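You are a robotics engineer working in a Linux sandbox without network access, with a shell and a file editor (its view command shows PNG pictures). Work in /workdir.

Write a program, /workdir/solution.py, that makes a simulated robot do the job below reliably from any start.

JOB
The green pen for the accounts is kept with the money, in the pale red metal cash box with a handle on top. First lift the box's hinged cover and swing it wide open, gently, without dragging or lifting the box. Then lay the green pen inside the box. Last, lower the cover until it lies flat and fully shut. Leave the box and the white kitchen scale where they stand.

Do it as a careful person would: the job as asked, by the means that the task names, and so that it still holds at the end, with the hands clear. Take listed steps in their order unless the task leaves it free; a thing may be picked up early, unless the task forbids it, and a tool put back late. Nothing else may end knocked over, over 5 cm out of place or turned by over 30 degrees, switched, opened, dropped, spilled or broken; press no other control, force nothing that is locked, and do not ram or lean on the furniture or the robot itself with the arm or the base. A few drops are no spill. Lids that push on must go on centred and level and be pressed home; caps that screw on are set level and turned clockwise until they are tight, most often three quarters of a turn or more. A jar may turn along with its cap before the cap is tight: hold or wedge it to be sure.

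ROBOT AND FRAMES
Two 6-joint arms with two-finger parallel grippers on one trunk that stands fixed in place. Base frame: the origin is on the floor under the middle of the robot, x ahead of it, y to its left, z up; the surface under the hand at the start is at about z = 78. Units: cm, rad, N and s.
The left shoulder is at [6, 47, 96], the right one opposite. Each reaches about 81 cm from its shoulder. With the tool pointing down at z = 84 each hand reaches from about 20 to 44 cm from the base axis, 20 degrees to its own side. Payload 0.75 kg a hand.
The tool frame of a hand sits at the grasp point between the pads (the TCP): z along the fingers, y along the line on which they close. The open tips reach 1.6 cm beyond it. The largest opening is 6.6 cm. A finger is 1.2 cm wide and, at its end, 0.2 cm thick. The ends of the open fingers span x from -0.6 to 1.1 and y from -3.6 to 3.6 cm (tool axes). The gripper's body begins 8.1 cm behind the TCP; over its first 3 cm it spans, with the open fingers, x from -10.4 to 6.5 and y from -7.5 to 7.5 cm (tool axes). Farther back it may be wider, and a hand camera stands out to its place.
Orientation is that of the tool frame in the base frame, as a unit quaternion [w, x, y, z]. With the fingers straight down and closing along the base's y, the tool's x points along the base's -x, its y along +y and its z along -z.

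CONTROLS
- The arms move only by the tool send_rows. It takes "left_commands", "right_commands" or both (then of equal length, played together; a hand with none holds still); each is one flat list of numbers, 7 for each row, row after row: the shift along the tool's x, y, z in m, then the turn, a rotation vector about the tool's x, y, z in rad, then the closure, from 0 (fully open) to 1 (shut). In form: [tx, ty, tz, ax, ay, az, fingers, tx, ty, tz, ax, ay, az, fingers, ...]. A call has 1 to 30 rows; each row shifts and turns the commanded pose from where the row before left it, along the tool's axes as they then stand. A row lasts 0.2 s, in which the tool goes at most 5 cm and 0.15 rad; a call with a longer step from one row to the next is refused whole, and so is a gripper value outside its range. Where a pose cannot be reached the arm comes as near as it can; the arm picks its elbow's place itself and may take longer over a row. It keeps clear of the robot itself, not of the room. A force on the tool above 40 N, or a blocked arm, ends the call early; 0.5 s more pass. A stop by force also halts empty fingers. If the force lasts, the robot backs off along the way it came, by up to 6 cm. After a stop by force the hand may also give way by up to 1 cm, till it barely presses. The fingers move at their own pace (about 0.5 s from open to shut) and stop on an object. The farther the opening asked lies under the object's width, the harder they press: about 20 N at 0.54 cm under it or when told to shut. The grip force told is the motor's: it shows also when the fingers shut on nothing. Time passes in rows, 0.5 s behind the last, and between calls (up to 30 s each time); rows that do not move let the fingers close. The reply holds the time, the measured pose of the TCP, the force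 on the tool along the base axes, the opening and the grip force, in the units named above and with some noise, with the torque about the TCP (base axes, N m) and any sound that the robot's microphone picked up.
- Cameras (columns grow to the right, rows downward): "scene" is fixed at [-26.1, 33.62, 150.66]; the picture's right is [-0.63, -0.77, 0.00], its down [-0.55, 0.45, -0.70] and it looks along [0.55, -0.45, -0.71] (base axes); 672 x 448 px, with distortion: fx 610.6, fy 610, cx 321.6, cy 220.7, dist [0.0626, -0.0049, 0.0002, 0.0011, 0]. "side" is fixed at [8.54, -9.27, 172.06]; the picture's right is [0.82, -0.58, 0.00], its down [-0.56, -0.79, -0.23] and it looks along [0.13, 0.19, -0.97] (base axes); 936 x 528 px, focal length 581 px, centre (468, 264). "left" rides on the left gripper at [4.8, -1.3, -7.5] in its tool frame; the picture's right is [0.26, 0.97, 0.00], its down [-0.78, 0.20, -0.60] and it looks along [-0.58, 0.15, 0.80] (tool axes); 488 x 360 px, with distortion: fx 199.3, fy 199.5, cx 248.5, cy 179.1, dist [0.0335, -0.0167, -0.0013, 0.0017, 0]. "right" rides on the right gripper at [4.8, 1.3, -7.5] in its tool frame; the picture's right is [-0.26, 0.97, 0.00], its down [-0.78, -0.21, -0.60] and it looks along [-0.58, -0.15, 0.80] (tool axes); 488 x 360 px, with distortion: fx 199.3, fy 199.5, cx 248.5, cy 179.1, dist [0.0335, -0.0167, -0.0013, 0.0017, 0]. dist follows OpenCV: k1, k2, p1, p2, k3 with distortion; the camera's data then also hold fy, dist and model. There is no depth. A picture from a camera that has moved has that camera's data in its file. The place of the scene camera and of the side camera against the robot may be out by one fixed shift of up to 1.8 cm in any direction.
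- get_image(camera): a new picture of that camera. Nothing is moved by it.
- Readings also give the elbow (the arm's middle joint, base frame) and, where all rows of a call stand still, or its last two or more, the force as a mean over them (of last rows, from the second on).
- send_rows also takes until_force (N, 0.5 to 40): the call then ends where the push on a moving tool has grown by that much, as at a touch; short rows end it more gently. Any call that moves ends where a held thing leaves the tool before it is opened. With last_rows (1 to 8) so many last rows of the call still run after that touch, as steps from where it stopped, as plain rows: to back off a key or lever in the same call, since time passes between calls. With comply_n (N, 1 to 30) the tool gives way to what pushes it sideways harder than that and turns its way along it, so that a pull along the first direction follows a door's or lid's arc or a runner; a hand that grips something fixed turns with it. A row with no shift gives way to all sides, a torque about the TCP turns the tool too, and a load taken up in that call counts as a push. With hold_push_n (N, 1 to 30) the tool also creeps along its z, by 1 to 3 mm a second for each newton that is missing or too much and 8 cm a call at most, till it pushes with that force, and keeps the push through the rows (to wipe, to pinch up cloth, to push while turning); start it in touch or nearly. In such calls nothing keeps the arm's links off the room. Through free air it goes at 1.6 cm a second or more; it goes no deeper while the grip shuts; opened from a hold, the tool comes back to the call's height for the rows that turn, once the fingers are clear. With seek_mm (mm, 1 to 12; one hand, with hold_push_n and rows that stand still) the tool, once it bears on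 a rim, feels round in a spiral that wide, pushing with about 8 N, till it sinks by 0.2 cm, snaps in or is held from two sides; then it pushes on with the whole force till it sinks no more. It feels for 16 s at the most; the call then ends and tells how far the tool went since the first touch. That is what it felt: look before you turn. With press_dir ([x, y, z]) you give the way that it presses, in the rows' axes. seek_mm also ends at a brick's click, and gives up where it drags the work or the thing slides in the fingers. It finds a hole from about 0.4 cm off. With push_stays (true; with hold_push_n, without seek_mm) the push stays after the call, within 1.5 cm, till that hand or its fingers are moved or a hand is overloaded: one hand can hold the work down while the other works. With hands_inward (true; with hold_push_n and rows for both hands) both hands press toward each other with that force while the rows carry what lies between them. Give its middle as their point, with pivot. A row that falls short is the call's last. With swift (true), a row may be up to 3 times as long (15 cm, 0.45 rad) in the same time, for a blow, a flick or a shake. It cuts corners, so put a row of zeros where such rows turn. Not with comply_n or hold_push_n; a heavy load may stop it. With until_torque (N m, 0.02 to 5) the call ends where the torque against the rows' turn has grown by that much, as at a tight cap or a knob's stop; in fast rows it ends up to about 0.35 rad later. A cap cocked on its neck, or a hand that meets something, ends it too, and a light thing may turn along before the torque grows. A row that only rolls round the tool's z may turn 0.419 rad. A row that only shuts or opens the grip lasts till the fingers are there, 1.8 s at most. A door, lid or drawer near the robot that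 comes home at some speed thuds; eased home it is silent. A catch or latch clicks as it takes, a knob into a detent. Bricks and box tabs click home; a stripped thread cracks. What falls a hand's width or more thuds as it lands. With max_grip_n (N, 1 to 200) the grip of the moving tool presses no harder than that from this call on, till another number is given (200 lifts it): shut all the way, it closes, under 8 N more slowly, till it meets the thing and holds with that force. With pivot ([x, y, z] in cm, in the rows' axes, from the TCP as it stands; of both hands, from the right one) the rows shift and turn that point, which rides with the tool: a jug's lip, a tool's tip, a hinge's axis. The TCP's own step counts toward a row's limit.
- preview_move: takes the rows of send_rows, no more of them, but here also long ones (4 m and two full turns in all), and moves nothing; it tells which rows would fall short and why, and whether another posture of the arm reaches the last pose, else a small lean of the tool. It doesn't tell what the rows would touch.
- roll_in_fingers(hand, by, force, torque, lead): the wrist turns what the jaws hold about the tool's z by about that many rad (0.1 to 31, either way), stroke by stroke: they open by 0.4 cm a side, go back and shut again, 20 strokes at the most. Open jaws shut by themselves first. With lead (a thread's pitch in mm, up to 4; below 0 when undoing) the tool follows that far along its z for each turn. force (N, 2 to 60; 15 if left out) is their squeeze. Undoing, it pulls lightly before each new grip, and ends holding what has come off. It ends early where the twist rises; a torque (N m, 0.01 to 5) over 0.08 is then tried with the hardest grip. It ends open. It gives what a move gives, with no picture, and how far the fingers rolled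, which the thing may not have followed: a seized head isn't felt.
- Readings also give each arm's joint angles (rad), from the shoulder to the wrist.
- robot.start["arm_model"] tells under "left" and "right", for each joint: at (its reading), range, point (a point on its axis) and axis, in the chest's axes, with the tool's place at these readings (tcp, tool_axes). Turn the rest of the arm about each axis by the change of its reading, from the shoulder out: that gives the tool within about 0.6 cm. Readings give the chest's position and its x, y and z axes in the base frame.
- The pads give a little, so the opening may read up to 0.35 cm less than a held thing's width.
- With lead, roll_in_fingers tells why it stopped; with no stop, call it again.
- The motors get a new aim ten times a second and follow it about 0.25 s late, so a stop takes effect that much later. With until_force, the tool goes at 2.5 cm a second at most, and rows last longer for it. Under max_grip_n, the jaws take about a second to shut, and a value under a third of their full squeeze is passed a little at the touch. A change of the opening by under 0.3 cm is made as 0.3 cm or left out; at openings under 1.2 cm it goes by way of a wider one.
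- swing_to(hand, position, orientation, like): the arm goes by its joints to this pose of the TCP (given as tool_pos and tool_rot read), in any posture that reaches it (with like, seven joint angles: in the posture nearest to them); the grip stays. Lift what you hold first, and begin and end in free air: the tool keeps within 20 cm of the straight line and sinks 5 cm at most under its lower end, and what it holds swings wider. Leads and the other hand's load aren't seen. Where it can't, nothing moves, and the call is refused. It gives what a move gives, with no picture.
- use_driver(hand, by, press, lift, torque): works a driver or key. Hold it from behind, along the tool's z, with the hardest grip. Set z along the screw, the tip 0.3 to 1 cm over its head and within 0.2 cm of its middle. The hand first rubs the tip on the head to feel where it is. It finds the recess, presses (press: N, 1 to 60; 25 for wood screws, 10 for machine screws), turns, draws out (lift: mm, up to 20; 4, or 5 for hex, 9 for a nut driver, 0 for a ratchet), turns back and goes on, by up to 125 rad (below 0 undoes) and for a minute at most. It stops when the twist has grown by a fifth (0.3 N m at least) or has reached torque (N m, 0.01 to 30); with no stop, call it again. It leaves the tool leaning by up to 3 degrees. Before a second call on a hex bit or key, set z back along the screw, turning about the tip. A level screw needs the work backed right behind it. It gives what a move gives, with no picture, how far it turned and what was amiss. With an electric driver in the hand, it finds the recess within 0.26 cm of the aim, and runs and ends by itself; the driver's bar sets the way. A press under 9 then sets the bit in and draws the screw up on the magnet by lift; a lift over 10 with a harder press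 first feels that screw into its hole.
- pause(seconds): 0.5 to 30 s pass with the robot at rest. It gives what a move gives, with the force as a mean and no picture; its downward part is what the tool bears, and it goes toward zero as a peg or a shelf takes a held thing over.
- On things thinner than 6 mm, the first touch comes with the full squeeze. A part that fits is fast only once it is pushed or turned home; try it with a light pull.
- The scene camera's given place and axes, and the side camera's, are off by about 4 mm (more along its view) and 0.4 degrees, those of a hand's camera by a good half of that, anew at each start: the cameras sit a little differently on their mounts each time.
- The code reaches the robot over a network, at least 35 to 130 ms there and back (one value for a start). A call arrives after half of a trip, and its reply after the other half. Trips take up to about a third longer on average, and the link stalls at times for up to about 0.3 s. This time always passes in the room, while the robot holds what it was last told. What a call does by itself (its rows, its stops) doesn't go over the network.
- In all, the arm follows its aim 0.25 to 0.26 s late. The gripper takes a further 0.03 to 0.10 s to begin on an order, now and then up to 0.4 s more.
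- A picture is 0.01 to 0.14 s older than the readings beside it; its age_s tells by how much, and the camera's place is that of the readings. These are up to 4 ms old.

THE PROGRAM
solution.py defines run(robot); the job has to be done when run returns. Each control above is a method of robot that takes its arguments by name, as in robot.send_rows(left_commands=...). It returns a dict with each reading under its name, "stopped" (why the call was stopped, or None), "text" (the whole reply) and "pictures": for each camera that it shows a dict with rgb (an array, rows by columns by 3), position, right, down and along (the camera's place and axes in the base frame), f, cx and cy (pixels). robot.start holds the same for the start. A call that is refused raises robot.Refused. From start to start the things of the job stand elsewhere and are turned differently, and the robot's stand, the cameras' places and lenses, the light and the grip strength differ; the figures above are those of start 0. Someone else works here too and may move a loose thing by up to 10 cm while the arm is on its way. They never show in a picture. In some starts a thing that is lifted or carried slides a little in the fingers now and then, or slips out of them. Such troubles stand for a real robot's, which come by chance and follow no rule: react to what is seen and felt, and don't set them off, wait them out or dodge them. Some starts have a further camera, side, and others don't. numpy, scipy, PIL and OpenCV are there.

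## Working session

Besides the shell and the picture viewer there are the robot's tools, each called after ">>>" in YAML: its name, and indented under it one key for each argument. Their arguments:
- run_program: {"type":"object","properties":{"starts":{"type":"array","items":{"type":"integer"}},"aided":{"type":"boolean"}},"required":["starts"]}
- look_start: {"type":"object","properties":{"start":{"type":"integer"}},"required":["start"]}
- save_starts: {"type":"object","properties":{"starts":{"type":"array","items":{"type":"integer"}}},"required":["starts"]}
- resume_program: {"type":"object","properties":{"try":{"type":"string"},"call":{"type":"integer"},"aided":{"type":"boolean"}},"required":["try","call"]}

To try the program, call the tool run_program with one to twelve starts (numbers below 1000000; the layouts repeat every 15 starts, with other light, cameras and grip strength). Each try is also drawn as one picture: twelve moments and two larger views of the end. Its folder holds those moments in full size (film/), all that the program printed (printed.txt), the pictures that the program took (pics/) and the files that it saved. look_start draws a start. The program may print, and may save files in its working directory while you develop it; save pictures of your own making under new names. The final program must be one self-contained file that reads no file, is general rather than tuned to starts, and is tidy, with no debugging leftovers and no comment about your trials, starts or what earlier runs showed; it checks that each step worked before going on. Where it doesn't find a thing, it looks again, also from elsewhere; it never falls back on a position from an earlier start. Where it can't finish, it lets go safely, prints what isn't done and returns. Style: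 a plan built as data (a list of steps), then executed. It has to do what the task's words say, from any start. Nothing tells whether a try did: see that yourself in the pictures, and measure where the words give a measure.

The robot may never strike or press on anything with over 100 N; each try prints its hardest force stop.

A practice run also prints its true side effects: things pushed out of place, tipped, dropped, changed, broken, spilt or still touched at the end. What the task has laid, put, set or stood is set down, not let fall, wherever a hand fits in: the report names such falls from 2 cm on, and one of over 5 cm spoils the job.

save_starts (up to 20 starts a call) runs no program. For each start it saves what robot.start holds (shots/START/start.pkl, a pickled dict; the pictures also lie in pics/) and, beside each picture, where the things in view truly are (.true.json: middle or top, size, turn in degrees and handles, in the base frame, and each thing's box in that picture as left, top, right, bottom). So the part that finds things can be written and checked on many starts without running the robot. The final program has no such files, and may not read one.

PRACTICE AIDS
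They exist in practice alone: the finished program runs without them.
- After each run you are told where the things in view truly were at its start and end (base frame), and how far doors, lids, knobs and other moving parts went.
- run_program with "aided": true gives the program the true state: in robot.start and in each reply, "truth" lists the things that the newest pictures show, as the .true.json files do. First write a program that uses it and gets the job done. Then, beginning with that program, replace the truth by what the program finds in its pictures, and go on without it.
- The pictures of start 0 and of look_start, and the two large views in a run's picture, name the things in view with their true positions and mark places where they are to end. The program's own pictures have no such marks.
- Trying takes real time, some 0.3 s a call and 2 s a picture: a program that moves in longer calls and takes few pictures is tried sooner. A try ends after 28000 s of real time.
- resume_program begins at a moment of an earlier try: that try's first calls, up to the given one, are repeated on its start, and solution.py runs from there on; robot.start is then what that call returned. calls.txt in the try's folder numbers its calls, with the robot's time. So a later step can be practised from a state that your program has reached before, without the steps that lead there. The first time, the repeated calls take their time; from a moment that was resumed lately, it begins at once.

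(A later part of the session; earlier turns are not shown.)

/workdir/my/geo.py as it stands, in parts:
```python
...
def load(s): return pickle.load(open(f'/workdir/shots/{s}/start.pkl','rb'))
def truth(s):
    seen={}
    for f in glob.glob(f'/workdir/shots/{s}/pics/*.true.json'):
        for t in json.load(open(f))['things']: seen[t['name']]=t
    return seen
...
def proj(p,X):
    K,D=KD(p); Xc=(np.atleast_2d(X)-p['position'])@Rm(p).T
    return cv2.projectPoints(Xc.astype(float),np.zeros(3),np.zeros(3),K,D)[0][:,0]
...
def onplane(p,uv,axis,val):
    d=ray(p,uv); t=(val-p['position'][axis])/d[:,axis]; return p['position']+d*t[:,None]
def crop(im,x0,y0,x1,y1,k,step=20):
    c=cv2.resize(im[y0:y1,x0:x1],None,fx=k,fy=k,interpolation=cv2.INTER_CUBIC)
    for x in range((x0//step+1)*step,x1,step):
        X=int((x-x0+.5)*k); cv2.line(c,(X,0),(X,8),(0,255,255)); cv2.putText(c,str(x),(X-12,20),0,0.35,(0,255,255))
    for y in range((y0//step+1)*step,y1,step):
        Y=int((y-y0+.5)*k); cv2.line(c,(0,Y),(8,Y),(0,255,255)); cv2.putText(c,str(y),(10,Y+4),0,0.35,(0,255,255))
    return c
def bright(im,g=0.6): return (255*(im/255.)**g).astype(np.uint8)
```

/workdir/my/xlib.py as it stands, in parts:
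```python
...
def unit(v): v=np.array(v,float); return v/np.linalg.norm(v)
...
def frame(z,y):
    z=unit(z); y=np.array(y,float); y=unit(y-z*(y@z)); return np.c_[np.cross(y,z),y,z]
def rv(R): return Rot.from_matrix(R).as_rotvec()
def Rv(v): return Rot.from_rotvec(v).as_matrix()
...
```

View /workdir/my/t.png

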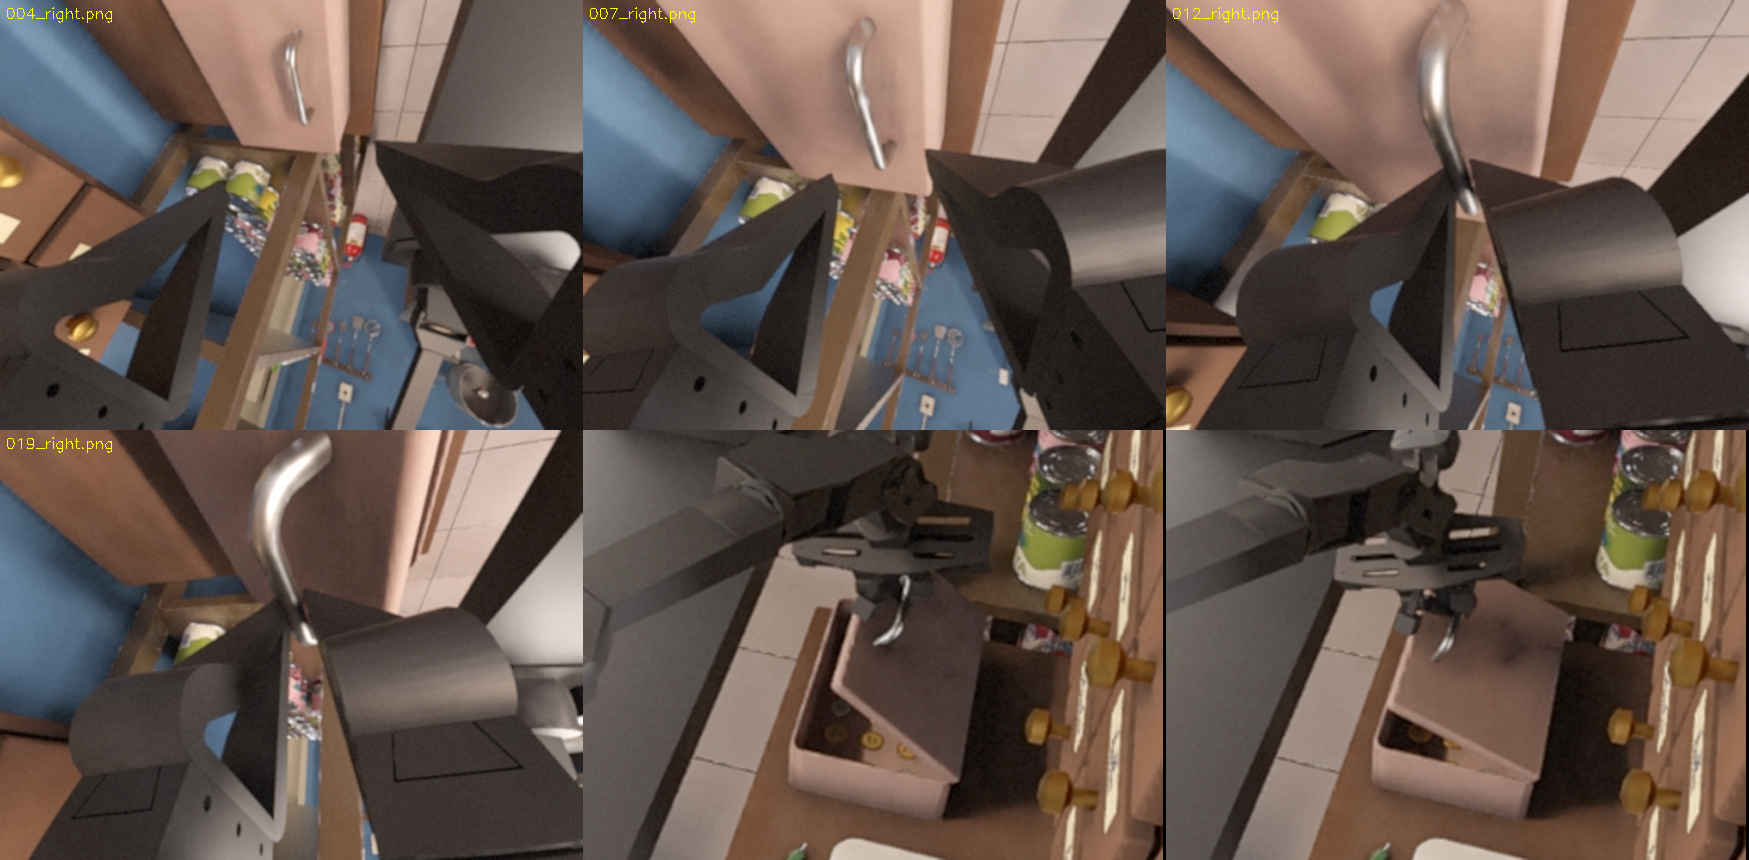

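>>> save_starts:
  starts: [20,21,22,23,24,25,26,27,28,29,30,31,32,33,34,35,36,37,38,39]

```text
shots/20: start.pkl, pics/000_scene.true.json, pics/000_right.true.json, pics/000_left.true.json, pics/000_side.true.json
shots/21: start.pkl, pics/000_scene.true.json, pics/000_right.true.json, pics/000_left.true.json, pics/000_side.true.json
shots/22: start.pkl, pics/000_scene.true.json, pics/000_right.true.json, pics/000_left.true.json, pics/000_side.true.json
shots/23: start.pkl, pics/000_scene.true.json, pics/000_right.true.json, pics/000_left.true.json, pics/000_side.true.json
shots/24: start.pkl, pics/000_scene.true.json, pics/000_right.true.json, pics/000_left.true.json, pics/000_side.true.json
shots/25: start.pkl, pics/000_scene.true.json, pics/000_right.true.json, pics/000_left.true.json, pics/000_side.true.json
shots/26: start.pkl, pics/000_scene.true.json, pics/000_right.true.json, pics/000_left.true.json, pics/000_side.true.json
shots/27: start.pkl, pics/000_scene.true.json, pics/000_right.true.json, pics/000_left.true.json, pics/000_side.true.json
shots/28: start.pkl, pics/000_scene.true.json, pics/000_right.true.json, pics/000_left.true.json, pics/000_side.true.json
shots/29: start.pkl, pics/000_scene.true.json, pics/000_right.true.json, pics/000_left.true.json, pics/000_side.true.json
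shots/30: start.pkl, pics/000_scene.true.json, pics/000_right.true.json, pics/000_left.true.json, pics/000_side.true.json
shots/31: start.pkl, pics/000_scene.true.json, pics/000_right.true.json, pics/000_left.true.json, pics/000_side.true.json
shots/32: start.pkl, pics/000_scene.true.json, pics/000_right.true.json, pics/000_left.true.json, pics/000_side.true.json
shots/33: start.pkl, pics/000_scene.true.json, pics/000_right.true.json, pics/000_left.true.json, pics/000_side.true.json
shots/34: start.pkl, pics/000_scene.true.json, pics/000_right.true.json, pics/000_left.true.json, pics/000_side.true.json
shots/35: start.pkl, pics/000_scene.true.json, pics/000_right.true.json, pics/000_left.true.json, pics/000_side.true.json
shots/36: start.pkl, pics/000_scene.true.json, pics/000_right.true.json, pics/000_left.true.json, pics/000_side.true.json
shots/37: start.pkl, pics/000_scene.true.json, pics/000_right.true.json, pics/000_left.true.json, pics/000_side.true.json
shots/38: start.pkl, pics/000_scene.true.json, pics/000_right.true.json, pics/000_left.true.json, pics/000_side.true.json
shots/39: start.pkl, pics/000_scene.true.json, pics/000_right.true.json, pics/000_left.true.json, pics/000_side.true.json
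```

>>> save_starts:
  starts: [40,41,42,43,44,45,46,47,48,49,50,51,52,53,54,55,56,57,58,59]

```text
shots/40: start.pkl, pics/000_scene.true.json, pics/000_right.true.json, pics/000_left.true.json, pics/000_side.true.json
shots/41: start.pkl, pics/000_scene.true.json, pics/000_right.true.json, pics/000_left.true.json, pics/000_side.true.json
shots/42: start.pkl, pics/000_scene.true.json, pics/000_right.true.json, pics/000_left.true.json, pics/000_side.true.json
shots/43: start.pkl, pics/000_scene.true.json, pics/000_right.true.json, pics/000_left.true.json, pics/000_side.true.json
shots/44: start.pkl, pics/000_scene.true.json, pics/000_right.true.json, pics/000_left.true.json, pics/000_side.true.json
shots/45: start.pkl, pics/000_scene.true.json, pics/000_right.true.json, pics/000_left.true.json, pics/000_side.true.json
shots/46: start.pkl, pics/000_scene.true.json, pics/000_right.true.json, pics/000_left.true.json, pics/000_side.true.json
shots/47: start.pkl, pics/000_scene.true.json, pics/000_right.true.json, pics/000_left.true.json, pics/000_side.true.json
shots/48: start.pkl, pics/000_scene.true.json, pics/000_right.true.json, pics/000_left.true.json, pics/000_side.true.json
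shots/49: start.pkl, pics/000_scene.true.json, pics/000_right.true.json, pics/000_left.true.json, pics/000_side.true.json
shots/50: start.pkl, pics/000_scene.true.json, pics/000_right.true.json, pics/000_left.true.json, pics/000_side.true.json
shots/51: start.pkl, pics/000_scene.true.json, pics/000_right.true.json, pics/000_left.true.json, pics/000_side.true.json
shots/52: start.pkl, pics/000_scene.true.json, pics/000_right.true.json, pics/000_left.true.json, pics/000_side.true.json
shots/53: start.pkl, pics/000_scene.true.json, pics/000_right.true.json, pics/000_left.true.json, pics/000_side.true.json
shots/54: start.pkl, pics/000_scene.true.json, pics/000_right.true.json, pics/000_left.true.json, pics/000_side.true.json
shots/55: start.pkl, pics/000_scene.true.json, pics/000_right.true.json, pics/000_left.true.json, pics/000_side.true.json
shots/56: start.pkl, pics/000_scene.true.json, pics/000_right.true.json, pics/000_left.true.json, pics/000_side.true.json
shots/57: start.pkl, pics/000_scene.true.json, pics/000_right.true.json, pics/000_left.true.json, pics/000_side.true.json
shots/58: start.pkl, pics/000_scene.true.json, pics/000_right.true.json, pics/000_left.true.json, pics/000_side.true.json
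shots/59: start.pkl, pics/000_scene.true.json, pics/000_right.true.json, pics/000_left.true.json, pics/000_side.true.json
```

```bash
cd /workdir; cat > my/model.py <<'E'
import sys; sys.path.insert(0,'/workdir/my')
from geo import *
from xlib import unit,frame,rv,Rv
AM=load(0)['arm_model']
def fk(side,q):
    m=AM[side]; R=np.eye(3); t=np.zeros(3); pts=[];axs=[]
    for i in range(7):
        a=np.array(m['axis'][i]); p=np.array(m['point'][i])
        pts.append(R@p+t+[0,0,96]); axs.append(R@a)
        if i==2: continue
        Q=Rv(unit(a)*(q[i]-m['at'][i])); t=R@(p-Q@p)+t; R=R@Q
    return R@m['tcp']+t+[0,0,96], R@np.array(m['tool_axes']).T, np.array(pts), np.array(axs)
def ik(side,p,R,q0=None):
    q=np.array(AM[side]['at'] if q0 is None else q0,float); rg=np.array(AM[side]['range'])
    for it in range(80):
        t,T,pts,axs=fk(side,q); e=np.r_[p-t,20*rv(R@T.T)]
        if np.linalg.norm(e)<0.03: break
        J=np.r_[np.cross(axs,t-pts).T,20*axs.T]
        d=J.T@np.linalg.solve(J@J.T+4*np.eye(6),e); q=np.clip(q+d*min(1,0.4/np.abs(d).max()),rg[:,0],rg[:,1])
    return q,np.linalg.norm(e)
def grid(xs,ys,zs): return np.array([[x,y,z] for x in xs for y in ys for z in zs],float)
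def hand(w):
    ls=np.linspace; P={}
    f=[]
    for z in ls(1.6,-8.1,9):
        k=min(1,(1.6-z)/6.6); hw=0.6+2.2*k; th=0.25+2.6*k
        for s in(-1,1): f.append(grid([-hw+.2,.2,hw+.2],[s*w/2,s*(w/2+th)],[z]))
    P['fing']=np.vstack(f)
    P['rail']=grid([-2.8,0,2.8],ls(-7.5,7.5,9),[-8.1,-10.5])
    P['mount']=grid([-10.4,-8,-5],[-2.3,0,2.3],[-8.1,-10.5,-13])
    P['cube']=grid([4,6.5],[-2.6,0,2.6],[-7.3,-10])
    P['wrist']=grid([-3,0,3],[-3,0,3],[-13,-17,-21,-23])
    return P
def sdbox(X,lo,hi):
    d=np.maximum(np.array(lo)-X,X-np.array(hi)); return np.linalg.norm(np.maximum(d,0),axis=1)+np.minimum(d.max(1),0)
def layout(s):
    T=truth(s); dr=[t for t in T.values() if 'drawer' in t['name']]
    kx=dr[0]['handles'][0][0]; y0=min(t['centre'][1] for t in dr)
    if s%15==8: y0=-38.4
    return dict(kx=kx,y0=y0,P=np.array(T['cash box lid']['pivot']),pen=np.array(T['pen']['centre']),pyaw=T['pen']['yaw'])
LAY=[layout(s) for s in range(15)]
def env(L,th):
    kx,y0,P=L['kx'],L['y0'],L['P']; Q=Rv([0,np.radians(th),0])
    return {'cab':lambda X:sdbox(X,[kx+1.8,y0-7,97.7],[99,y0+44,200]),
     'knob':lambda X:sdbox(X,[kx-0.6,y0-1.2,100.7],[99,y0+38.2,200]),
     'shelf':lambda X:sdbox(X,[kx-12.7,y0+46,0],[99,200,200]),
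     'table':lambda X:X[:,2]-78,
     'scale':lambda X:sdbox(X,[kx-7,y0-1.5,0],[kx+15.5,y0+15,80]),
     'plat':lambda X:sdbox(X,[-30,-70,0],[18,70,83.5]),
     'body':lambda X:sdbox(X-P,[-14.1,-10,-6],[-0.1,10,-0.1]),
     'lid':lambda X:sdbox((X-P)@Q,[-14.3,-10.2,0],[0,10.2,1.2]),
     }
def pts(side,p,R,w,q):
    P={k:p+v@R.T for k,v in hand(w).items()}
    _,_,J,_=fk(side,q); P['fore']=J[3]+np.linspace(0,1,10)[:,None]*(J[5]-J[3])
    return P
def clear(L,th,P,skip=()):
    out=[]
    for e,f in env(L,th).items():
        for k,X in P.items():
            if (k,e) in skip: continue
            out.append((round(float(f(X).min()-(3.5 if k=='fore' else 0)),1),k,e))
    return sorted(out)
def lidpt(L,th,a,y,h): return L['P']+Rv([0,np.radians(th),0])@[-a,y,h]
def RL(phi,psi):
    t=np.radians(phi); R=frame([np.sin(t),0,-np.cos(t)],[np.cos(t),0,np.sin(t)]); return R@Rv([0,-np.radians(psi),0])
def RF(gam,pitch,roll):
    g,p=np.radians([gam,pitch]); z=[np.cos(g)*np.cos(p),np.sin(g)*np.cos(p),-np.sin(p)]
    return frame(z,[-np.sin(g),np.cos(g),0])@Rv([0,0,np.radians(roll)])
if __name__=='__main__':
    np.set_printoptions(precision=2,suppress=True,linewidth=170)
    for s in (0,2,3,5,8,9,12,13):
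        L=LAY[s]
        for th,phi in((0,35),(35,35)):
            R=RL(phi,25); p=lidpt(L,th,11.6,0,3.5); q,e=ik('left',p,R)
            print(s,th,q,round(e,1),clear(L,th,pts('left',p,R,0.8,q),[('fing','lid'),('fing','body')])[:3])
E
python3 my/model.py
```

```text
0 0 [ 1.28  0.11  0.    2.32 -1.4   0.39  0.82] 0.0 [(4.3, 'cube', 'lid'), (4.8, 'rail', 'plat'), (5.3, 'fing', 'plat')]
0 35 [ 1.15 -0.    0.    2.2  -0.87  0.41  0.16] 0.0 [(2.2, 'cube', 'lid'), (4.5, 'rail', 'lid'), (6.4, 'cube', 'shelf')]
2 0 [ 1.14  0.28  0.    2.05 -1.18  0.33  0.48] 0.0 [(4.3, 'cube', 'lid'), (5.6, 'cube', 'body'), (6.0, 'rail', 'plat')]
2 35 [ 1.04  0.21  0.    1.91 -0.66  0.4  -0.14] 0.0 [(2.2, 'cube', 'lid'), (4.5, 'rail', 'lid'), (6.5, 'cube', 'shelf')]
3 0 [ 0.93  0.62  0.    1.46 -0.45  0.38 -0.42] 0.0 [(4.3, 'cube', 'lid'), (5.6, 'cube', 'body'), (6.5, 'rail', 'lid')]
3 35 [ 0.86  0.62  0.    1.24 -0.23  0.57 -0.7 ] 0.0 [(2.2, 'cube', 'lid'), (2.6, 'rail', 'knob'), (4.5, 'rail', 'lid')]
5 0 [ 1.    0.27  0.    2.07 -1.15  0.23  0.35] 0.0 [(3.6, 'cube', 'shelf'), (4.3, 'cube', 'lid'), (4.7, 'wrist', 'shelf')]
5 35 [ 0.91  0.21  0.    1.91 -0.48  0.34 -0.41] 0.0 [(2.2, 'cube', 'lid'), (2.3, 'wrist', 'shelf'), (2.6, 'fore', 'shelf')]
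8 0 [ 1.08  0.7   0.    1.32 -0.57  0.5  -0.22] 0.0 [(3.8, 'cube', 'shelf'), (4.3, 'cube', 'lid'), (4.9, 'wrist', 'shelf')]
8 35 [ 1.01  0.69  0.    1.11 -0.36  0.67 -0.5 ] 0.0 [(2.2, 'cube', 'lid'), (2.4, 'fore', 'shelf'), (2.4, 'wrist', 'shelf')]
9 0 [ 1.16  0.26  0.    2.08 -1.21  0.33  0.52] 0.0 [(4.3, 'cube', 'lid'), (5.6, 'cube', 'body'), (5.6, 'rail', 'plat')]
9 35 [ 1.05  0.19  0.    1.94 -0.68  0.4  -0.1 ] 0.0 [(2.2, 'cube', 'lid'), (2.6, 'rail', 'knob'), (4.5, 'rail', 'lid')]
12 0 [ 1.2   0.77  0.    1.17 -0.61  0.63 -0.11] 0.0 [(3.6, 'cube', 'shelf'), (4.3, 'cube', 'lid'), (4.7, 'wrist', 'shelf')]
12 35 [ 1.13  0.77  0.    0.96 -0.43  0.77 -0.37] 0.0 [(1.9, 'fore', 'shelf'), (2.2, 'cube', 'lid'), (2.3, 'wrist', 'shelf')]
13 0 [ 0.96  0.23  0.    2.14 -1.25  0.2   0.42] 0.0 [(4.3, 'cube', 'lid'), (5.6, 'cube', 'body'), (6.5, 'rail', 'lid')]
13 35 [ 0.87  0.17  0.    1.97 -0.44  0.3  -0.47] 0.0 [(2.2, 'cube', 'lid'), (4.5, 'rail', 'lid'), (6.4, 'cube', 'shelf')]
```

```bash
cd /workdir; cat > my/s1.py <<'E'
from model import *
np.set_printoptions(precision=2,suppress=True,linewidth=170)
S=(0,2,3,5,8,9,12,13)
print('left')
for th in (0,35,42):
  for phi in (25,35,42):
    for psi in (0,10,18):
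        cs=[];qs=[]
        for s in S:
            L=LAY[s];R=RL(phi,psi); p=lidpt(L,th,11.6,-1,3.5)-0.4*R[:,2]; q,e=ik('left',p,R); qs.append(q)
            cs+=clear(L,th,pts('left',p,R,2.5,q),[('fing','lid'),('fing','body')])[:3]
        qs=np.array(qs); cs=sorted(cs); u=[]
        for c in cs:
            if c[1:] not in [x[1:] for x in u]: u.append(c)
        print(th,phi,psi,'elb',qs[:,3].min().round(2),'wr',np.abs(qs[:,5]).min().round(2),u[:3])
E
cd my; python3 s1.py
```

```text
left
0 25 0 elb 0.2 wr 0.87 [(5.7, 'fing', 'plat'), (6.5, 'rail', 'knob'), (7.0, 'fore', 'shelf')]
0 25 10 elb 0.43 wr 0.63 [(5.6, 'fing', 'plat'), (5.9, 'fore', 'shelf'), (6.5, 'cube', 'shelf')]
0 25 18 elb 0.82 wr 0.43 [(4.7, 'fore', 'shelf'), (5.3, 'cube', 'shelf'), (5.5, 'fing', 'plat')]
0 35 0 elb 0.29 wr 0.83 [(5.2, 'fing', 'plat'), (6.8, 'rail', 'plat'), (7.8, 'fing', 'table')]
0 35 10 elb 0.66 wr 0.59 [(5.1, 'fing', 'plat'), (6.3, 'rail', 'plat'), (6.5, 'cube', 'shelf')]
0 35 18 elb 0.94 wr 0.39 [(4.9, 'fing', 'plat'), (5.3, 'cube', 'shelf'), (5.7, 'cube', 'lid')]
0 42 0 elb 0.21 wr 0.84 [(4.8, 'fing', 'plat'), (5.4, 'rail', 'plat'), (7.7, 'cube', 'lid')]
0 42 10 elb 0.76 wr 0.61 [(4.6, 'fing', 'plat'), (4.9, 'rail', 'plat'), (6.4, 'cube', 'lid')]
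0 42 18 elb 1.01 wr 0.44 [(4.4, 'fing', 'plat'), (4.4, 'rail', 'plat'), (5.3, 'cube', 'lid')]
35 25 0 elb 0.1 wr 1.03 [(2.0, 'rail', 'knob'), (3.9, 'fing', 'knob'), (3.9, 'fore', 'shelf')]
35 25 10 elb 0.2 wr 0.8 [(1.7, 'rail', 'knob'), (2.5, 'fore', 'shelf'), (3.8, 'fing', 'knob')]
35 25 18 elb 0.3 wr 0.62 [(1.3, 'fore', 'shelf'), (1.4, 'rail', 'knob'), (3.7, 'fing', 'knob')]
35 35 0 elb 0.07 wr 0.93 [(3.9, 'rail', 'knob'), (4.9, 'fing', 'knob'), (6.0, 'cube', 'lid')]
35 35 10 elb 0.2 wr 0.69 [(3.6, 'rail', 'knob'), (4.7, 'cube', 'lid'), (4.7, 'fing', 'knob')]
35 35 18 elb 0.66 wr 0.5 [(3.2, 'rail', 'knob'), (3.6, 'cube', 'lid'), (3.7, 'fore', 'shelf')]
35 42 0 elb 0.05 wr 0.9 [(5.3, 'rail', 'knob'), (5.5, 'fing', 'knob'), (5.6, 'cube', 'lid')]
35 42 10 elb 0.36 wr 0.66 [(4.3, 'cube', 'lid'), (4.9, 'rail', 'knob'), (5.3, 'fing', 'knob')]
35 42 18 elb 0.79 wr 0.46 [(3.2, 'cube', 'lid'), (4.5, 'rail', 'knob'), (5.1, 'fing', 'knob')]
42 25 0 elb 0.08 wr 1.05 [(0.8, 'rail', 'knob'), (2.5, 'fing', 'knob'), (3.0, 'fore', 'shelf')]
42 25 10 elb 0.2 wr 0.83 [(0.5, 'rail', 'knob'), (1.6, 'fore', 'shelf'), (2.4, 'fing', 'knob')]
42 25 18 elb 0.2 wr 0.65 [(0.2, 'rail', 'knob'), (0.4, 'fore', 'shelf'), (2.3, 'fing', 'knob')]
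42 35 0 elb 0.05 wr 0.95 [(2.7, 'rail', 'knob'), (3.5, 'fing', 'knob'), (5.1, 'fing', 'cab')]
42 35 10 elb 0.2 wr 0.71 [(2.4, 'rail', 'knob'), (3.3, 'fing', 'knob'), (4.0, 'fore', 'shelf')]
42 35 18 elb 0.55 wr 0.51 [(2.0, 'rail', 'knob'), (2.7, 'fore', 'shelf'), (3.1, 'fing', 'knob')]
42 42 0 elb 0.03 wr 0.91 [(4.1, 'fing', 'knob'), (4.1, 'rail', 'knob'), (5.3, 'cube', 'lid')]
42 42 10 elb 0.2 wr 0.66 [(3.7, 'rail', 'knob'), (3.9, 'fing', 'knob'), (4.0, 'cube', 'lid')]
42 42 18 elb 0.71 wr 0.46 [(2.9, 'cube', 'lid'), (3.2, 'rail', 'knob'), (3.7, 'fing', 'knob')]
```

```bash
cd /workdir; cat > my/s2.py <<'E'
from model import *
import itertools
np.set_printoptions(precision=2,suppress=True,linewidth=170)
def fork(L,th,gam,pitch,a,w,ov=1.8,droll=0):
    g,p=np.radians([gam,pitch]); z=np.array([np.cos(g)*np.cos(p),np.sin(g)*np.cos(p),-np.sin(p)])
    Q=Rv([0,np.radians(th),0]); n=Q[:,2]; R=frame(z,-n)@Rv([0,0,np.radians(droll)])
    T=Q.T@R  # tool axes in lid frame
    # lid rests on the inner tip (tool +y side is under the lid)
    tip_in=T@[0,w/2,1.6]; tip_out=T@[0,-w/2,1.6]
    y=-10.2+ov-min(tip_in[1],tip_out[1]); h=0.6-(tip_in[2]+tip_out[2])/2
    # centre the play: inner tip gap to underside vs outer finger gap to the corner
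    best=None
    for h in np.arange(-3,4,0.1):
        c=np.array([-a,y,h]); g1=-(c+tip_in)[2]
        zs=np.linspace(1.6,-5,20); o=c+(np.c_[0*zs,-w/2+0*zs,zs]@T.T); i=c+(np.c_[0*zs,w/2+0*zs,zs]@T.T)
        g2=(o[o[:,1]>-10.2][:,2]-1.2).min(); g1=(-i[i[:,1]>-10.2][:,2]).min()
        if best is None or min(g1,g2)>best[0]: best=(min(g1,g2),h)
    return L['P']+Q@[-a,y,best[1]],R,best[0],(y,best[1])
if __name__=='__main__':
  S=(0,3,9,12,13)
  for th in (30,60,85,100):
    res=[]
    for gam,pitch,a,dr in itertools.product((35,45,55,65),(0,10,20),(8,9.5,11),(0,)):
        cs=[];qs=[]
        for s in S:
            L=LAY[s]; p,R,gap,yh=fork(L,th,gam,pitch,a,5.5,droll=dr); q,e=ik('right',p,R,[1,0.3,0,1.8,-0.8*0,-0.5,0]); qs.append(q)
            P=pts('right',p,R,5.5,q)
            cs+=clear(L,th,P,[('fing','lid')])[:3]
            if e>0.2: cs.append((-9,'ik',s))
        qs=np.array(qs); cs=sorted(cs); u=[]
        for c in cs:
            if c[1:] not in [x[1:] for x in u]: u.append(c)
        res.append((u[0][0],f"{th} g{gam} p{pitch} a{a} gap {gap:.1f} yh {np.array(yh)} elb {qs[:,3].min():.2f} wr {np.abs(qs[:,5]).min():.2f} {u[:3]}"))
    for r in sorted(res)[::-1][:9]: print(r[1])
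E
cd my; python3 s2.py
```

```text
30 g65 p20 a11 gap 2.0 yh [-9.53  0.7 ] elb 1.91 wr 0.52 [(2.7, 'fing', 'body'), (3.6, 'rail', 'plat'), (4.8, 'rail', 'knob')]
30 g55 p20 a11 gap 2.1 yh [-9.58  0.6 ] elb 1.93 wr 0.50 [(2.5, 'fing', 'body'), (3.0, 'rail', 'plat'), (4.8, 'fing', 'plat')]
30 g45 p20 a11 gap 2.1 yh [-9.4  0.6] elb 1.90 wr 0.54 [(2.5, 'fing', 'body'), (2.5, 'rail', 'plat'), (4.4, 'fing', 'plat')]
30 g65 p10 a11 gap 2.1 yh [-9.69  0.6 ] elb 1.95 wr 0.80 [(2.1, 'rail', 'plat'), (2.3, 'fing', 'body'), (4.3, 'fing', 'plat')]
30 g35 p20 a11 gap 2.0 yh [-9.13  0.6 ] elb 1.83 wr 0.55 [(2.0, 'rail', 'plat'), (2.5, 'fing', 'body'), (3.9, 'fing', 'plat')]
30 g65 p20 a9.5 gap 2.0 yh [-9.53  0.7 ] elb 1.86 wr 0.53 [(1.9, 'fing', 'body'), (3.8, 'rail', 'plat'), (4.3, 'rail', 'knob')]
30 g55 p20 a9.5 gap 2.1 yh [-9.58  0.6 ] elb 1.90 wr 0.51 [(1.8, 'fing', 'body'), (3.0, 'rail', 'plat'), (4.6, 'rail', 'lid')]
30 g45 p20 a9.5 gap 2.1 yh [-9.4  0.6] elb 1.87 wr 0.54 [(1.8, 'fing', 'body'), (2.4, 'rail', 'plat'), (4.0, 'rail', 'lid')]
30 g35 p20 a9.5 gap 2.0 yh [-9.13  0.6 ] elb 1.80 wr 0.55 [(1.8, 'fing', 'body'), (2.0, 'rail', 'plat'), (3.6, 'rail', 'lid')]
60 g45 p10 a9.5 gap 1.1 yh [-8.36  0.4 ] elb 1.79 wr 0.66 [(3.4, 'fing', 'cab'), (3.6, 'fing', 'knob'), (3.7, 'fing', 'body')]
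60 g55 p0 a11 gap 1.2 yh [-8.42  0.3 ] elb 1.84 wr 0.88 [(3.2, 'fing', 'cab'), (3.5, 'fing', 'knob'), (3.7, 'rail', 'knob')]
60 g55 p0 a9.5 gap 1.2 yh [-8.42  0.3 ] elb 1.81 wr 0.90 [(3.1, 'fing', 'body'), (3.1, 'rail', 'body'), (3.5, 'fing', 'cab')]
60 g45 p10 a11 gap 1.1 yh [-8.36  0.4 ] elb 1.80 wr 0.64 [(3.1, 'fing', 'cab'), (3.3, 'fing', 'knob'), (3.7, 'rail', 'knob')]
60 g35 p20 a9.5 gap 1.0 yh [-8.42  0.6 ] elb 1.69 wr 0.39 [(3.1, 'fing', 'cab'), (3.1, 'fing', 'knob'), (3.3, 'rail', 'knob')]
60 g45 p0 a11 gap 0.8 yh [-8.03  0.4 ] elb 1.80 wr 0.89 [(3.0, 'rail', 'body'), (3.1, 'fing', 'cab'), (3.8, 'fing', 'knob')]
60 g35 p20 a11 gap 1.0 yh [-8.42  0.6 ] elb 1.70 wr 0.37 [(2.9, 'fing', 'cab'), (2.9, 'fing', 'knob'), (3.9, 'rail', 'knob')]
60 g35 p10 a9.5 gap 0.6 yh [-8.1  0.6] elb 1.72 wr 0.66 [(2.9, 'rail', 'body'), (3.3, 'fing', 'cab'), (3.5, 'fing', 'body')]
60 g35 p10 a11 gap 0.6 yh [-8.1  0.6] elb 1.73 wr 0.64 [(2.9, 'fing', 'cab'), (3.4, 'fing', 'knob'), (4.1, 'rail', 'body')]
85 g45 p0 a8 gap 0.5 yh [-7.6  0.3] elb 1.65 wr 0.83 [(2.0, 'cube', 'body'), (2.3, 'rail', 'cab'), (2.5, 'fing', 'cab')]
85 g55 p0 a8 gap 1.0 yh [-8.14  0.3 ] elb 1.65 wr 0.84 [(1.6, 'mount', 'knob'), (2.0, 'rail', 'cab'), (2.4, 'fing', 'cab')]
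85 g35 p0 a9.5 gap -0.3 yh [-7.09  0.6 ] elb 1.58 wr 0.80 [(1.4, 'fing', 'cab'), (2.8, 'cube', 'body'), (3.0, 'rail', 'cab')]
85 g35 p0 a8 gap -0.3 yh [-7.09  0.6 ] elb 1.58 wr 0.83 [(1.3, 'cube', 'body'), (2.6, 'fing', 'cab'), (3.3, 'rail', 'cab')]
85 g45 p0 a9.5 gap 0.5 yh [-7.6  0.3] elb 1.66 wr 0.81 [(1.1, 'fing', 'cab'), (1.4, 'rail', 'cab'), (3.0, 'mount', 'knob')]
85 g35 p10 a8 gap -0.2 yh [-7.31  0.6 ] elb 1.58 wr 0.58 [(1.0, 'fing', 'cab'), (1.9, 'rail', 'knob'), (2.6, 'rail', 'cab')]
85 g45 p10 a8 gap 0.6 yh [-7.75  0.3 ] elb 1.65 wr 0.59 [(0.9, 'fing', 'cab'), (1.0, 'rail', 'cab'), (2.1, 'rail', 'knob')]
85 g55 p0 a9.5 gap 1.0 yh [-8.14  0.3 ] elb 1.66 wr 0.81 [(0.5, 'rail', 'cab'), (0.9, 'fing', 'cab'), (1.7, 'mount', 'knob')]
85 g65 p0 a8 gap 1.5 yh [-8.69  0.3 ] elb 1.57 wr 0.89 [(0.4, 'mount', 'knob'), (2.1, 'rail', 'cab'), (2.3, 'mount', 'cab')]
100 g35 p0 a8 gap -0.3 yh [-7.16  0.6 ] elb 1.52 wr 0.79 [(-0.4, 'mount', 'knob'), (1.7, 'cube', 'body'), (1.7, 'mount', 'cab')]
100 g45 p0 a8 gap 0.5 yh [-7.64  0.3 ] elb 1.59 wr 0.80 [(-0.8, 'mount', 'knob'), (0.8, 'mount', 'cab'), (2.2, 'cube', 'body')]
100 g35 p10 a8 gap -0.4 yh [-7.04  0.6 ] elb 1.51 wr 0.54 [(-0.8, 'mount', 'knob'), (1.6, 'mount', 'cab'), (2.1, 'rail', 'cab')]
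100 g35 p0 a9.5 gap -0.3 yh [-7.16  0.6 ] elb 1.52 wr 0.76 [(-0.9, 'mount', 'knob'), (1.5, 'mount', 'cab'), (2.1, 'fing', 'cab')]
100 g55 p0 a8 gap 1.1 yh [-8.17  0.3 ] elb 1.55 wr 0.81 [(-1.1, 'mount', 'knob'), (-0.6, 'mount', 'cab'), (2.9, 'cube', 'body')]
100 g35 p10 a9.5 gap -0.4 yh [-7.04  0.6 ] elb 1.50 wr 0.50 [(-1.1, 'mount', 'knob'), (0.6, 'rail', 'cab'), (0.9, 'fing', 'cab')]
100 g35 p20 a8 gap -0.3 yh [-7.16  0.6 ] elb 1.46 wr 0.27 [(-1.2, 'mount', 'knob'), (-0.7, 'rail', 'cab'), (0.0, 'fing', 'cab')]
100 g35 p0 a11 gap -0.3 yh [-7.16  0.6 ] elb 1.51 wr 0.72 [(-1.2, 'mount', 'knob'), (0.6, 'fing', 'cab'), (1.2, 'mount', 'cab')]
100 g35 p20 a9.5 gap -0.3 yh [-7.16  0.6 ] elb 1.45 wr 0.23 [(-1.4, 'mount', 'knob'), (-1.0, 'fing', 'cab'), (-1.0, 'rail', 'cab')]
```

```bash
cd /workdir; python3 - <<'E'
import sys; sys.path.insert(0,'/workdir/my')
from geo import *
out=[]
for s,box in ((17,(400,60,672,330)),(13,(0,0,340,270)),(8,(320,150,620,420))):
    p=load(s)['pictures']['scene'];T=truth(s); im=bright(p['rgb'][:,:,::-1]); k=2.6
    c=crop(im,*box,k)
    for t in T.values():
        for h in t.get('handles',[]):
            u=proj(p,np.array(h))[0]; cv2.drawMarker(c,(int((u[0]-box[0]+.5)*k),int((u[1]-box[1]+.5)*k)),(0,255,0),0,10)
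    P=np.array(T['cash box lid']['pivot'])
    for a in (0,-14.3):
        for y in(-10.2,10.2):
            u=proj(p,P+[a,y,1.2])[0]; cv2.drawMarker(c,(int((u[0]-box[0]+.5)*k),int((u[1]-box[1]+.5)*k)),(255,0,0),0,10)
    out.append(c[:700])
cv2.imwrite('/workdir/my/t.png',np.hstack(out))
E
```

```text
(no output)
```

View /workdir/my/t.png

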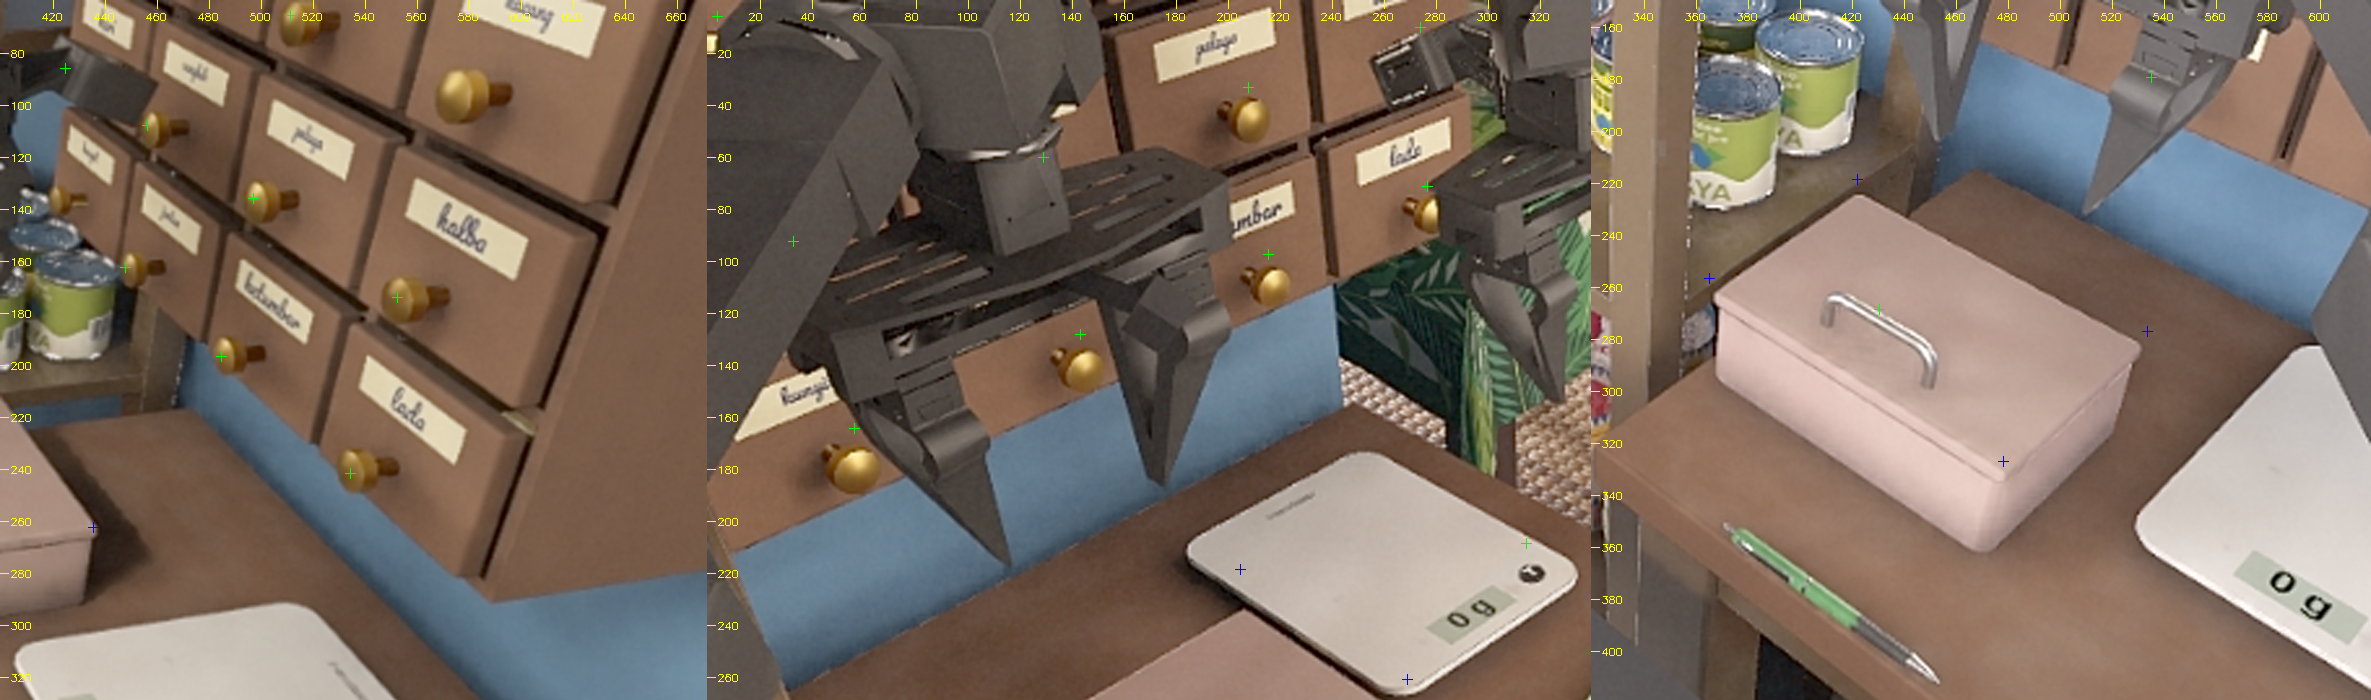

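```bash
cd /workdir; python3 - <<'E'
import sys; sys.path.insert(0,'/workdir/my')
from geo import *
from scipy.optimize import least_squares
np.set_printoptions(precision=1,suppress=True)
p=dict(load(17)['pictures']['scene']);p0=p['position'].copy()
P=np.array([[45.4,-23.4,101.9],[45.4,-11.1,101.9],[45.4,1.2,101.9],[45.4,-23.4,111.4],[45.4,-11.1,111.4],[45.4,-23.4,120.9],[42.8,-4.2,85.3]])
U=np.array([[537,240],[487,196],[450,162],[555,174],[500,136],[577,96],[436,262]])
def f(d): p['position']=p0+d; return (proj(p,P)-U).ravel()
r=least_squares(f,np.zeros(3)); print(r.x,f(r.x))
for x in (47,47.5,48): print(x,onplane(p,[[597,227],[574,281],[538,183],[521,231]],0,x).ravel())
print('stem end',onplane(p,[[552,238],[572,172]],1,-23.4),'knob top/bot',onplane(p,[[536,232],[538,249]],0,45.4))
for x in (48.5,49): print(onplane(p,[[590,291]],0,x))
E
```

```text
[-0.7 -0.5  0.3] [-0.6  0.6  0.2  0.2  0.3  0.6 -0.4  0.1 -0.7  0.3  0.  -1.2  1.7 -0.2]
47 [ 47.  -30.  107.8  47.  -29.4  99.7  47.  -19.1 107.9  47.  -18.1  99.9]
47.5 [ 47.5 -29.5 107.4  47.5 -28.9  99.2  47.5 -18.4 107.5  47.5 -17.5  99.4]
48 [ 48.  -29.  107.   48.  -28.4  98.7  48.  -17.8 107.1  48.  -16.9  98.9]
stem end [[ 47.6 -23.4 102. ]
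 [ 47.7 -23.4 111.4]] knob top/bot [[ 45.4 -22.9 102.9]
 [ 45.4 -24.1 101. ]]
[[ 48.5 -30.6  98.8]]
[[ 49.  -30.1  98.3]]
```

```bash
cd /workdir/my; python3 - <<'E'
import re
s=open('model.py').read()
s=s.replace("lambda X:sdbox(X,[kx+1.8,y0-7,97.7],[99,y0+44,200])","lambda X:np.minimum(sdbox(X,[kx+2.3,y0-6,99],[99,y0+43,200]),sdbox(X,[kx+3.5,y0-7,98.4],[99,y0+44,200]))")
s=s.replace("P['cube']=grid([4,6.5],[-2.6,0,2.6],[-7.3,-10])","P['cube']=grid([4,6.5],[-2.6,0,2.6],[-7.6,-10])")
open('model.py','w').write(s)
E
cat > s3.py <<'E'
from s2 import *
L=LAY[3];L2=LAY[0]
for th in (30,50,75,96):
    res=[]
    for gam,pitch,a,dr in itertools.product((40,47,55,62),(0,5,10,18),(7,8,9,10),(-30,-20,-10,0,10)):
        p,R,gap,yh=fork(L,th,gam,pitch,a,6,droll=dr,ov=1.7)
        cs=[]
        for l in (L,L2):
            P={k:p-L['P']+l['P']+v@R.T for k,v in hand(6).items()}
            cs+=clear(l,th,P,[('fing','lid')])[:4]
        cs=sorted(cs);u=[]
        for c in cs:
            if c[1:] not in [x[1:] for x in u]: u.append(c)
        if gap>0.7: res.append((u[0][0],f"{th} g{gam} p{pitch} a{a} dr{dr} gap {gap:.1f} yh {np.array(yh)} {u[:3]}"))
    for r in sorted(res)[::-1][:(10 if th>70 else 5)]: print(r[1])
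E
python3 s3.py
```

```text
30 g62 p18 a10 dr10 gap 2.3 yh [-9.67  0.6 ] [(2.0, 'fing', 'body'), (2.9, 'rail', 'plat'), (4.8, 'fing', 'plat')]
30 g62 p18 a10 dr-20 gap 2.1 yh [-9.18  0.6 ] [(1.9, 'fing', 'body'), (2.7, 'rail', 'plat'), (4.2, 'fing', 'plat')]
30 g55 p18 a10 dr-20 gap 2.2 yh [-9.11  0.6 ] [(1.9, 'fing', 'body'), (2.2, 'rail', 'plat'), (3.8, 'fing', 'plat')]
30 g62 p18 a10 dr0 gap 2.3 yh [-9.73  0.6 ] [(1.8, 'fing', 'body'), (3.2, 'rail', 'plat'), (4.6, 'fing', 'plat')]
30 g62 p18 a10 dr-30 gap 1.9 yh [-8.93  0.6 ] [(1.8, 'fing', 'body'), (2.9, 'rail', 'plat'), (4.5, 'fing', 'plat')]
50 g47 p18 a10 dr10 gap 1.8 yh [-8.61  0.5 ] [(4.1, 'fing', 'body'), (4.1, 'rail', 'knob'), (4.1, 'rail', 'lid')]
50 g40 p18 a10 dr-20 gap 1.5 yh [-9.37  0.6 ] [(4.1, 'fing', 'knob'), (4.3, 'fing', 'body'), (4.5, 'rail', 'lid')]
50 g40 p18 a10 dr-10 gap 1.6 yh [-9.18  0.5 ] [(4.1, 'fing', 'body'), (4.4, 'fing', 'knob'), (4.4, 'rail', 'lid')]
50 g55 p10 a10 dr-30 gap 1.5 yh [-9.72  0.4 ] [(4.0, 'fing', 'body'), (4.0, 'fing', 'knob'), (4.2, 'rail', 'plat')]
50 g40 p18 a10 dr0 gap 1.7 yh [-8.77  0.5 ] [(3.9, 'fing', 'body'), (4.2, 'rail', 'lid'), (4.7, 'rail', 'knob')]
75 g47 p5 a8 dr10 gap 1.0 yh [-7.73  0.2 ] [(3.5, 'cube', 'body'), (3.5, 'fing', 'cab'), (3.5, 'rail', 'cab')]
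75 g55 p0 a8 dr10 gap 1.4 yh [-8.11  0.2 ] [(3.3, 'mount', 'knob'), (3.5, 'cube', 'body'), (3.6, 'rail', 'cab')]
75 g55 p5 a7 dr10 gap 1.4 yh [-8.16  0.2 ] [(3.1, 'mount', 'knob'), (3.4, 'fing', 'body'), (3.4, 'rail', 'cab')]
75 g55 p0 a7 dr10 gap 1.4 yh [-8.11  0.2 ] [(3.1, 'fing', 'body'), (3.2, 'rail', 'body'), (3.3, 'mount', 'knob')]
75 g47 p5 a7 dr10 gap 1.0 yh [-7.73  0.2 ] [(3.1, 'cube', 'body'), (3.1, 'fing', 'body'), (3.1, 'rail', 'body')]
75 g47 p10 a7 dr10 gap 1.1 yh [-7.82  0.3 ] [(3.0, 'rail', 'cab'), (3.3, 'rail', 'knob'), (3.4, 'fing', 'body')]
75 g47 p0 a9 dr10 gap 0.9 yh [-7.66  0.2 ] [(3.0, 'cube', 'body'), (3.4, 'fing', 'cab'), (3.8, 'rail', 'cab')]
75 g55 p0 a8 dr0 gap 1.4 yh [-8.18  0.2 ] [(2.9, 'rail', 'cab'), (3.1, 'rail', 'body'), (3.2, 'fing', 'body')]
75 g47 p0 a10 dr10 gap 0.9 yh [-7.66  0.2 ] [(2.9, 'fing', 'cab'), (2.9, 'rail', 'knob'), (3.3, 'fing', 'knob')]
75 g55 p0 a9 dr10 gap 1.4 yh [-8.11  0.2 ] [(2.8, 'rail', 'cab'), (3.1, 'fing', 'cab'), (3.5, 'mount', 'knob')]
96 g47 p0 a7 dr-20 gap 0.7 yh [-7.67  0.2 ] [(2.2, 'mount', 'knob'), (2.4, 'cube', 'body'), (2.8, 'rail', 'body')]
96 g55 p0 a7 dr-30 gap 1.0 yh [-8.22  0.2 ] [(2.0, 'rail', 'cab'), (2.1, 'fing', 'body'), (2.2, 'rail', 'body')]
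96 g47 p5 a7 dr-20 gap 0.7 yh [-7.76  0.2 ] [(1.9, 'mount', 'knob'), (2.3, 'rail', 'cab'), (2.9, 'fing', 'cab')]
96 g62 p0 a7 dr-30 gap 1.3 yh [-8.62  0.3 ] [(1.8, 'rail', 'cab'), (2.0, 'mount', 'knob'), (2.3, 'fing', 'body')]
96 g47 p0 a8 dr-20 gap 0.7 yh [-7.67  0.2 ] [(1.8, 'mount', 'knob'), (2.5, 'rail', 'cab'), (2.7, 'cube', 'body')]
96 g47 p0 a9 dr-20 gap 0.7 yh [-7.67  0.2 ] [(1.6, 'mount', 'knob'), (1.6, 'rail', 'cab'), (1.8, 'fing', 'cab')]
96 g47 p5 a8 dr-20 gap 0.7 yh [-7.76  0.2 ] [(1.5, 'rail', 'cab'), (1.7, 'mount', 'knob'), (1.9, 'fing', 'cab')]
96 g55 p0 a7 dr-20 gap 1.2 yh [-8.13  0.2 ] [(1.4, 'mount', 'knob'), (2.8, 'fing', 'body'), (2.8, 'rail', 'body')]
96 g47 p10 a7 dr-20 gap 0.7 yh [-7.88  0.2 ] [(1.3, 'rail', 'cab'), (1.8, 'mount', 'knob'), (2.1, 'fing', 'cab')]
96 g55 p5 a7 dr-20 gap 1.2 yh [-8.21  0.2 ] [(1.2, 'mount', 'knob'), (1.9, 'rail', 'cab'), (2.7, 'fing', 'cab')]
```

```bash
cd /workdir/my; cat > col.py <<'E'
from geo import *
import matplotlib; 
E
python3 -c "import matplotlib" ; python3 -c "import sklearn"; python3 - <<'E'
from geo import *
np.set_printoptions(precision=2,suppress=True,linewidth=170)
def samp(p,X):
    u=proj(p,np.array(X)); h,w=p['rgb'].shape[:2]
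    ok=(u[:,0]>2)&(u[:,0]<w-3)&(u[:,1]>2)&(u[:,1]<h-3); u=u[ok].astype(int)
    if len(u)<3: return None
    c=cv2.blur(p['rgb'],(3,3))[u[:,1],u[:,0]].astype(float)+2
    c=c[np.argsort(c.sum(1))[len(c)//2:]]
    c=np.median(c,0); return np.array([c[1],np.log(c[0]/c[1]),np.log(c[1]/c[2])])
for cam in ('scene','side','right','left'):
    A=[];B=[]
    for s in range(60):
        p=load(s)['pictures'].get(cam)
        if p is None: print('no',cam,s); continue
        P=np.array(truth(s)['cash box lid']['pivot'])
        a=samp(p,[P+[x,y,1.2] for x in(-9,-7,-5) for y in(-6,-3,0,3,6)])
        b=samp(p,[P+[x,y,-6] for x in(-19,-17) for y in(-18,-15,-12)])
        if a is not None: A.append(a)
        if b is not None: B.append(b)
    print(cam,len(A)); 
    for n,M in(('lid',A),('table',B)): print(' ',n,np.percentile(M,[0,5,25,50,75,95,100],axis=0).T.tolist().__repr__()[:0],*[np.percentile(np.array(M)[:,k],[0,10,50,90,100]) for k in range(3)])
E
```

```text
scene 60
  lid  [ 75.    82.9   97.   119.05 125.  ] [0.19 0.25 0.28 0.35 0.37] [0.06 0.1  0.16 0.21 0.25]
  table  [ 25.   35.8  57.   93.3 139. ] [-0.31  0.11  0.41  0.48  0.55] [-0.05  0.07  0.33  0.41  0.68]
side 60
  lid  [ 75.5  84.   96.5 112.5 119. ] [0.03 0.25 0.28 0.33 0.44] [0.02 0.1  0.16 0.2  0.27]
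  table  [ 11.   39.6  54.   67.1 146. ] [0.   0.08 0.41 0.49 0.54] [-0.04  0.07  0.34  0.41  0.49]
right 60
  lid  [ 35.5   53.45  82.25  96.05 122.  ] [0.01 0.17 0.29 0.36 0.42] [0.03 0.09 0.17 0.22 0.28]
  table  [ 31.   35.   51.   71.4 112. ] [0.12 0.22 0.43 0.51 0.57] [0.04 0.15 0.34 0.44 0.54]
left 54
  lid  [ 41.    85.6  101.25 121.4  136.  ] [0.02 0.22 0.29 0.33 0.38] [0.02 0.1  0.17 0.21 0.27]
  table  [ 31.   45.   61.   77.9 187. ] [0.05 0.24 0.41 0.47 0.54] [0.05 0.25 0.35 0.41 0.61]Traceback (most recent call last):
  File "<string>", line 1, in <module>
    import matplotlib
ModuleNotFoundError: No module named 'matplotlib'
Traceback (most recent call last):
  File "<string>", line 1, in <module>
    import sklearn
ModuleNotFoundError: No module named 'sklearn'
```

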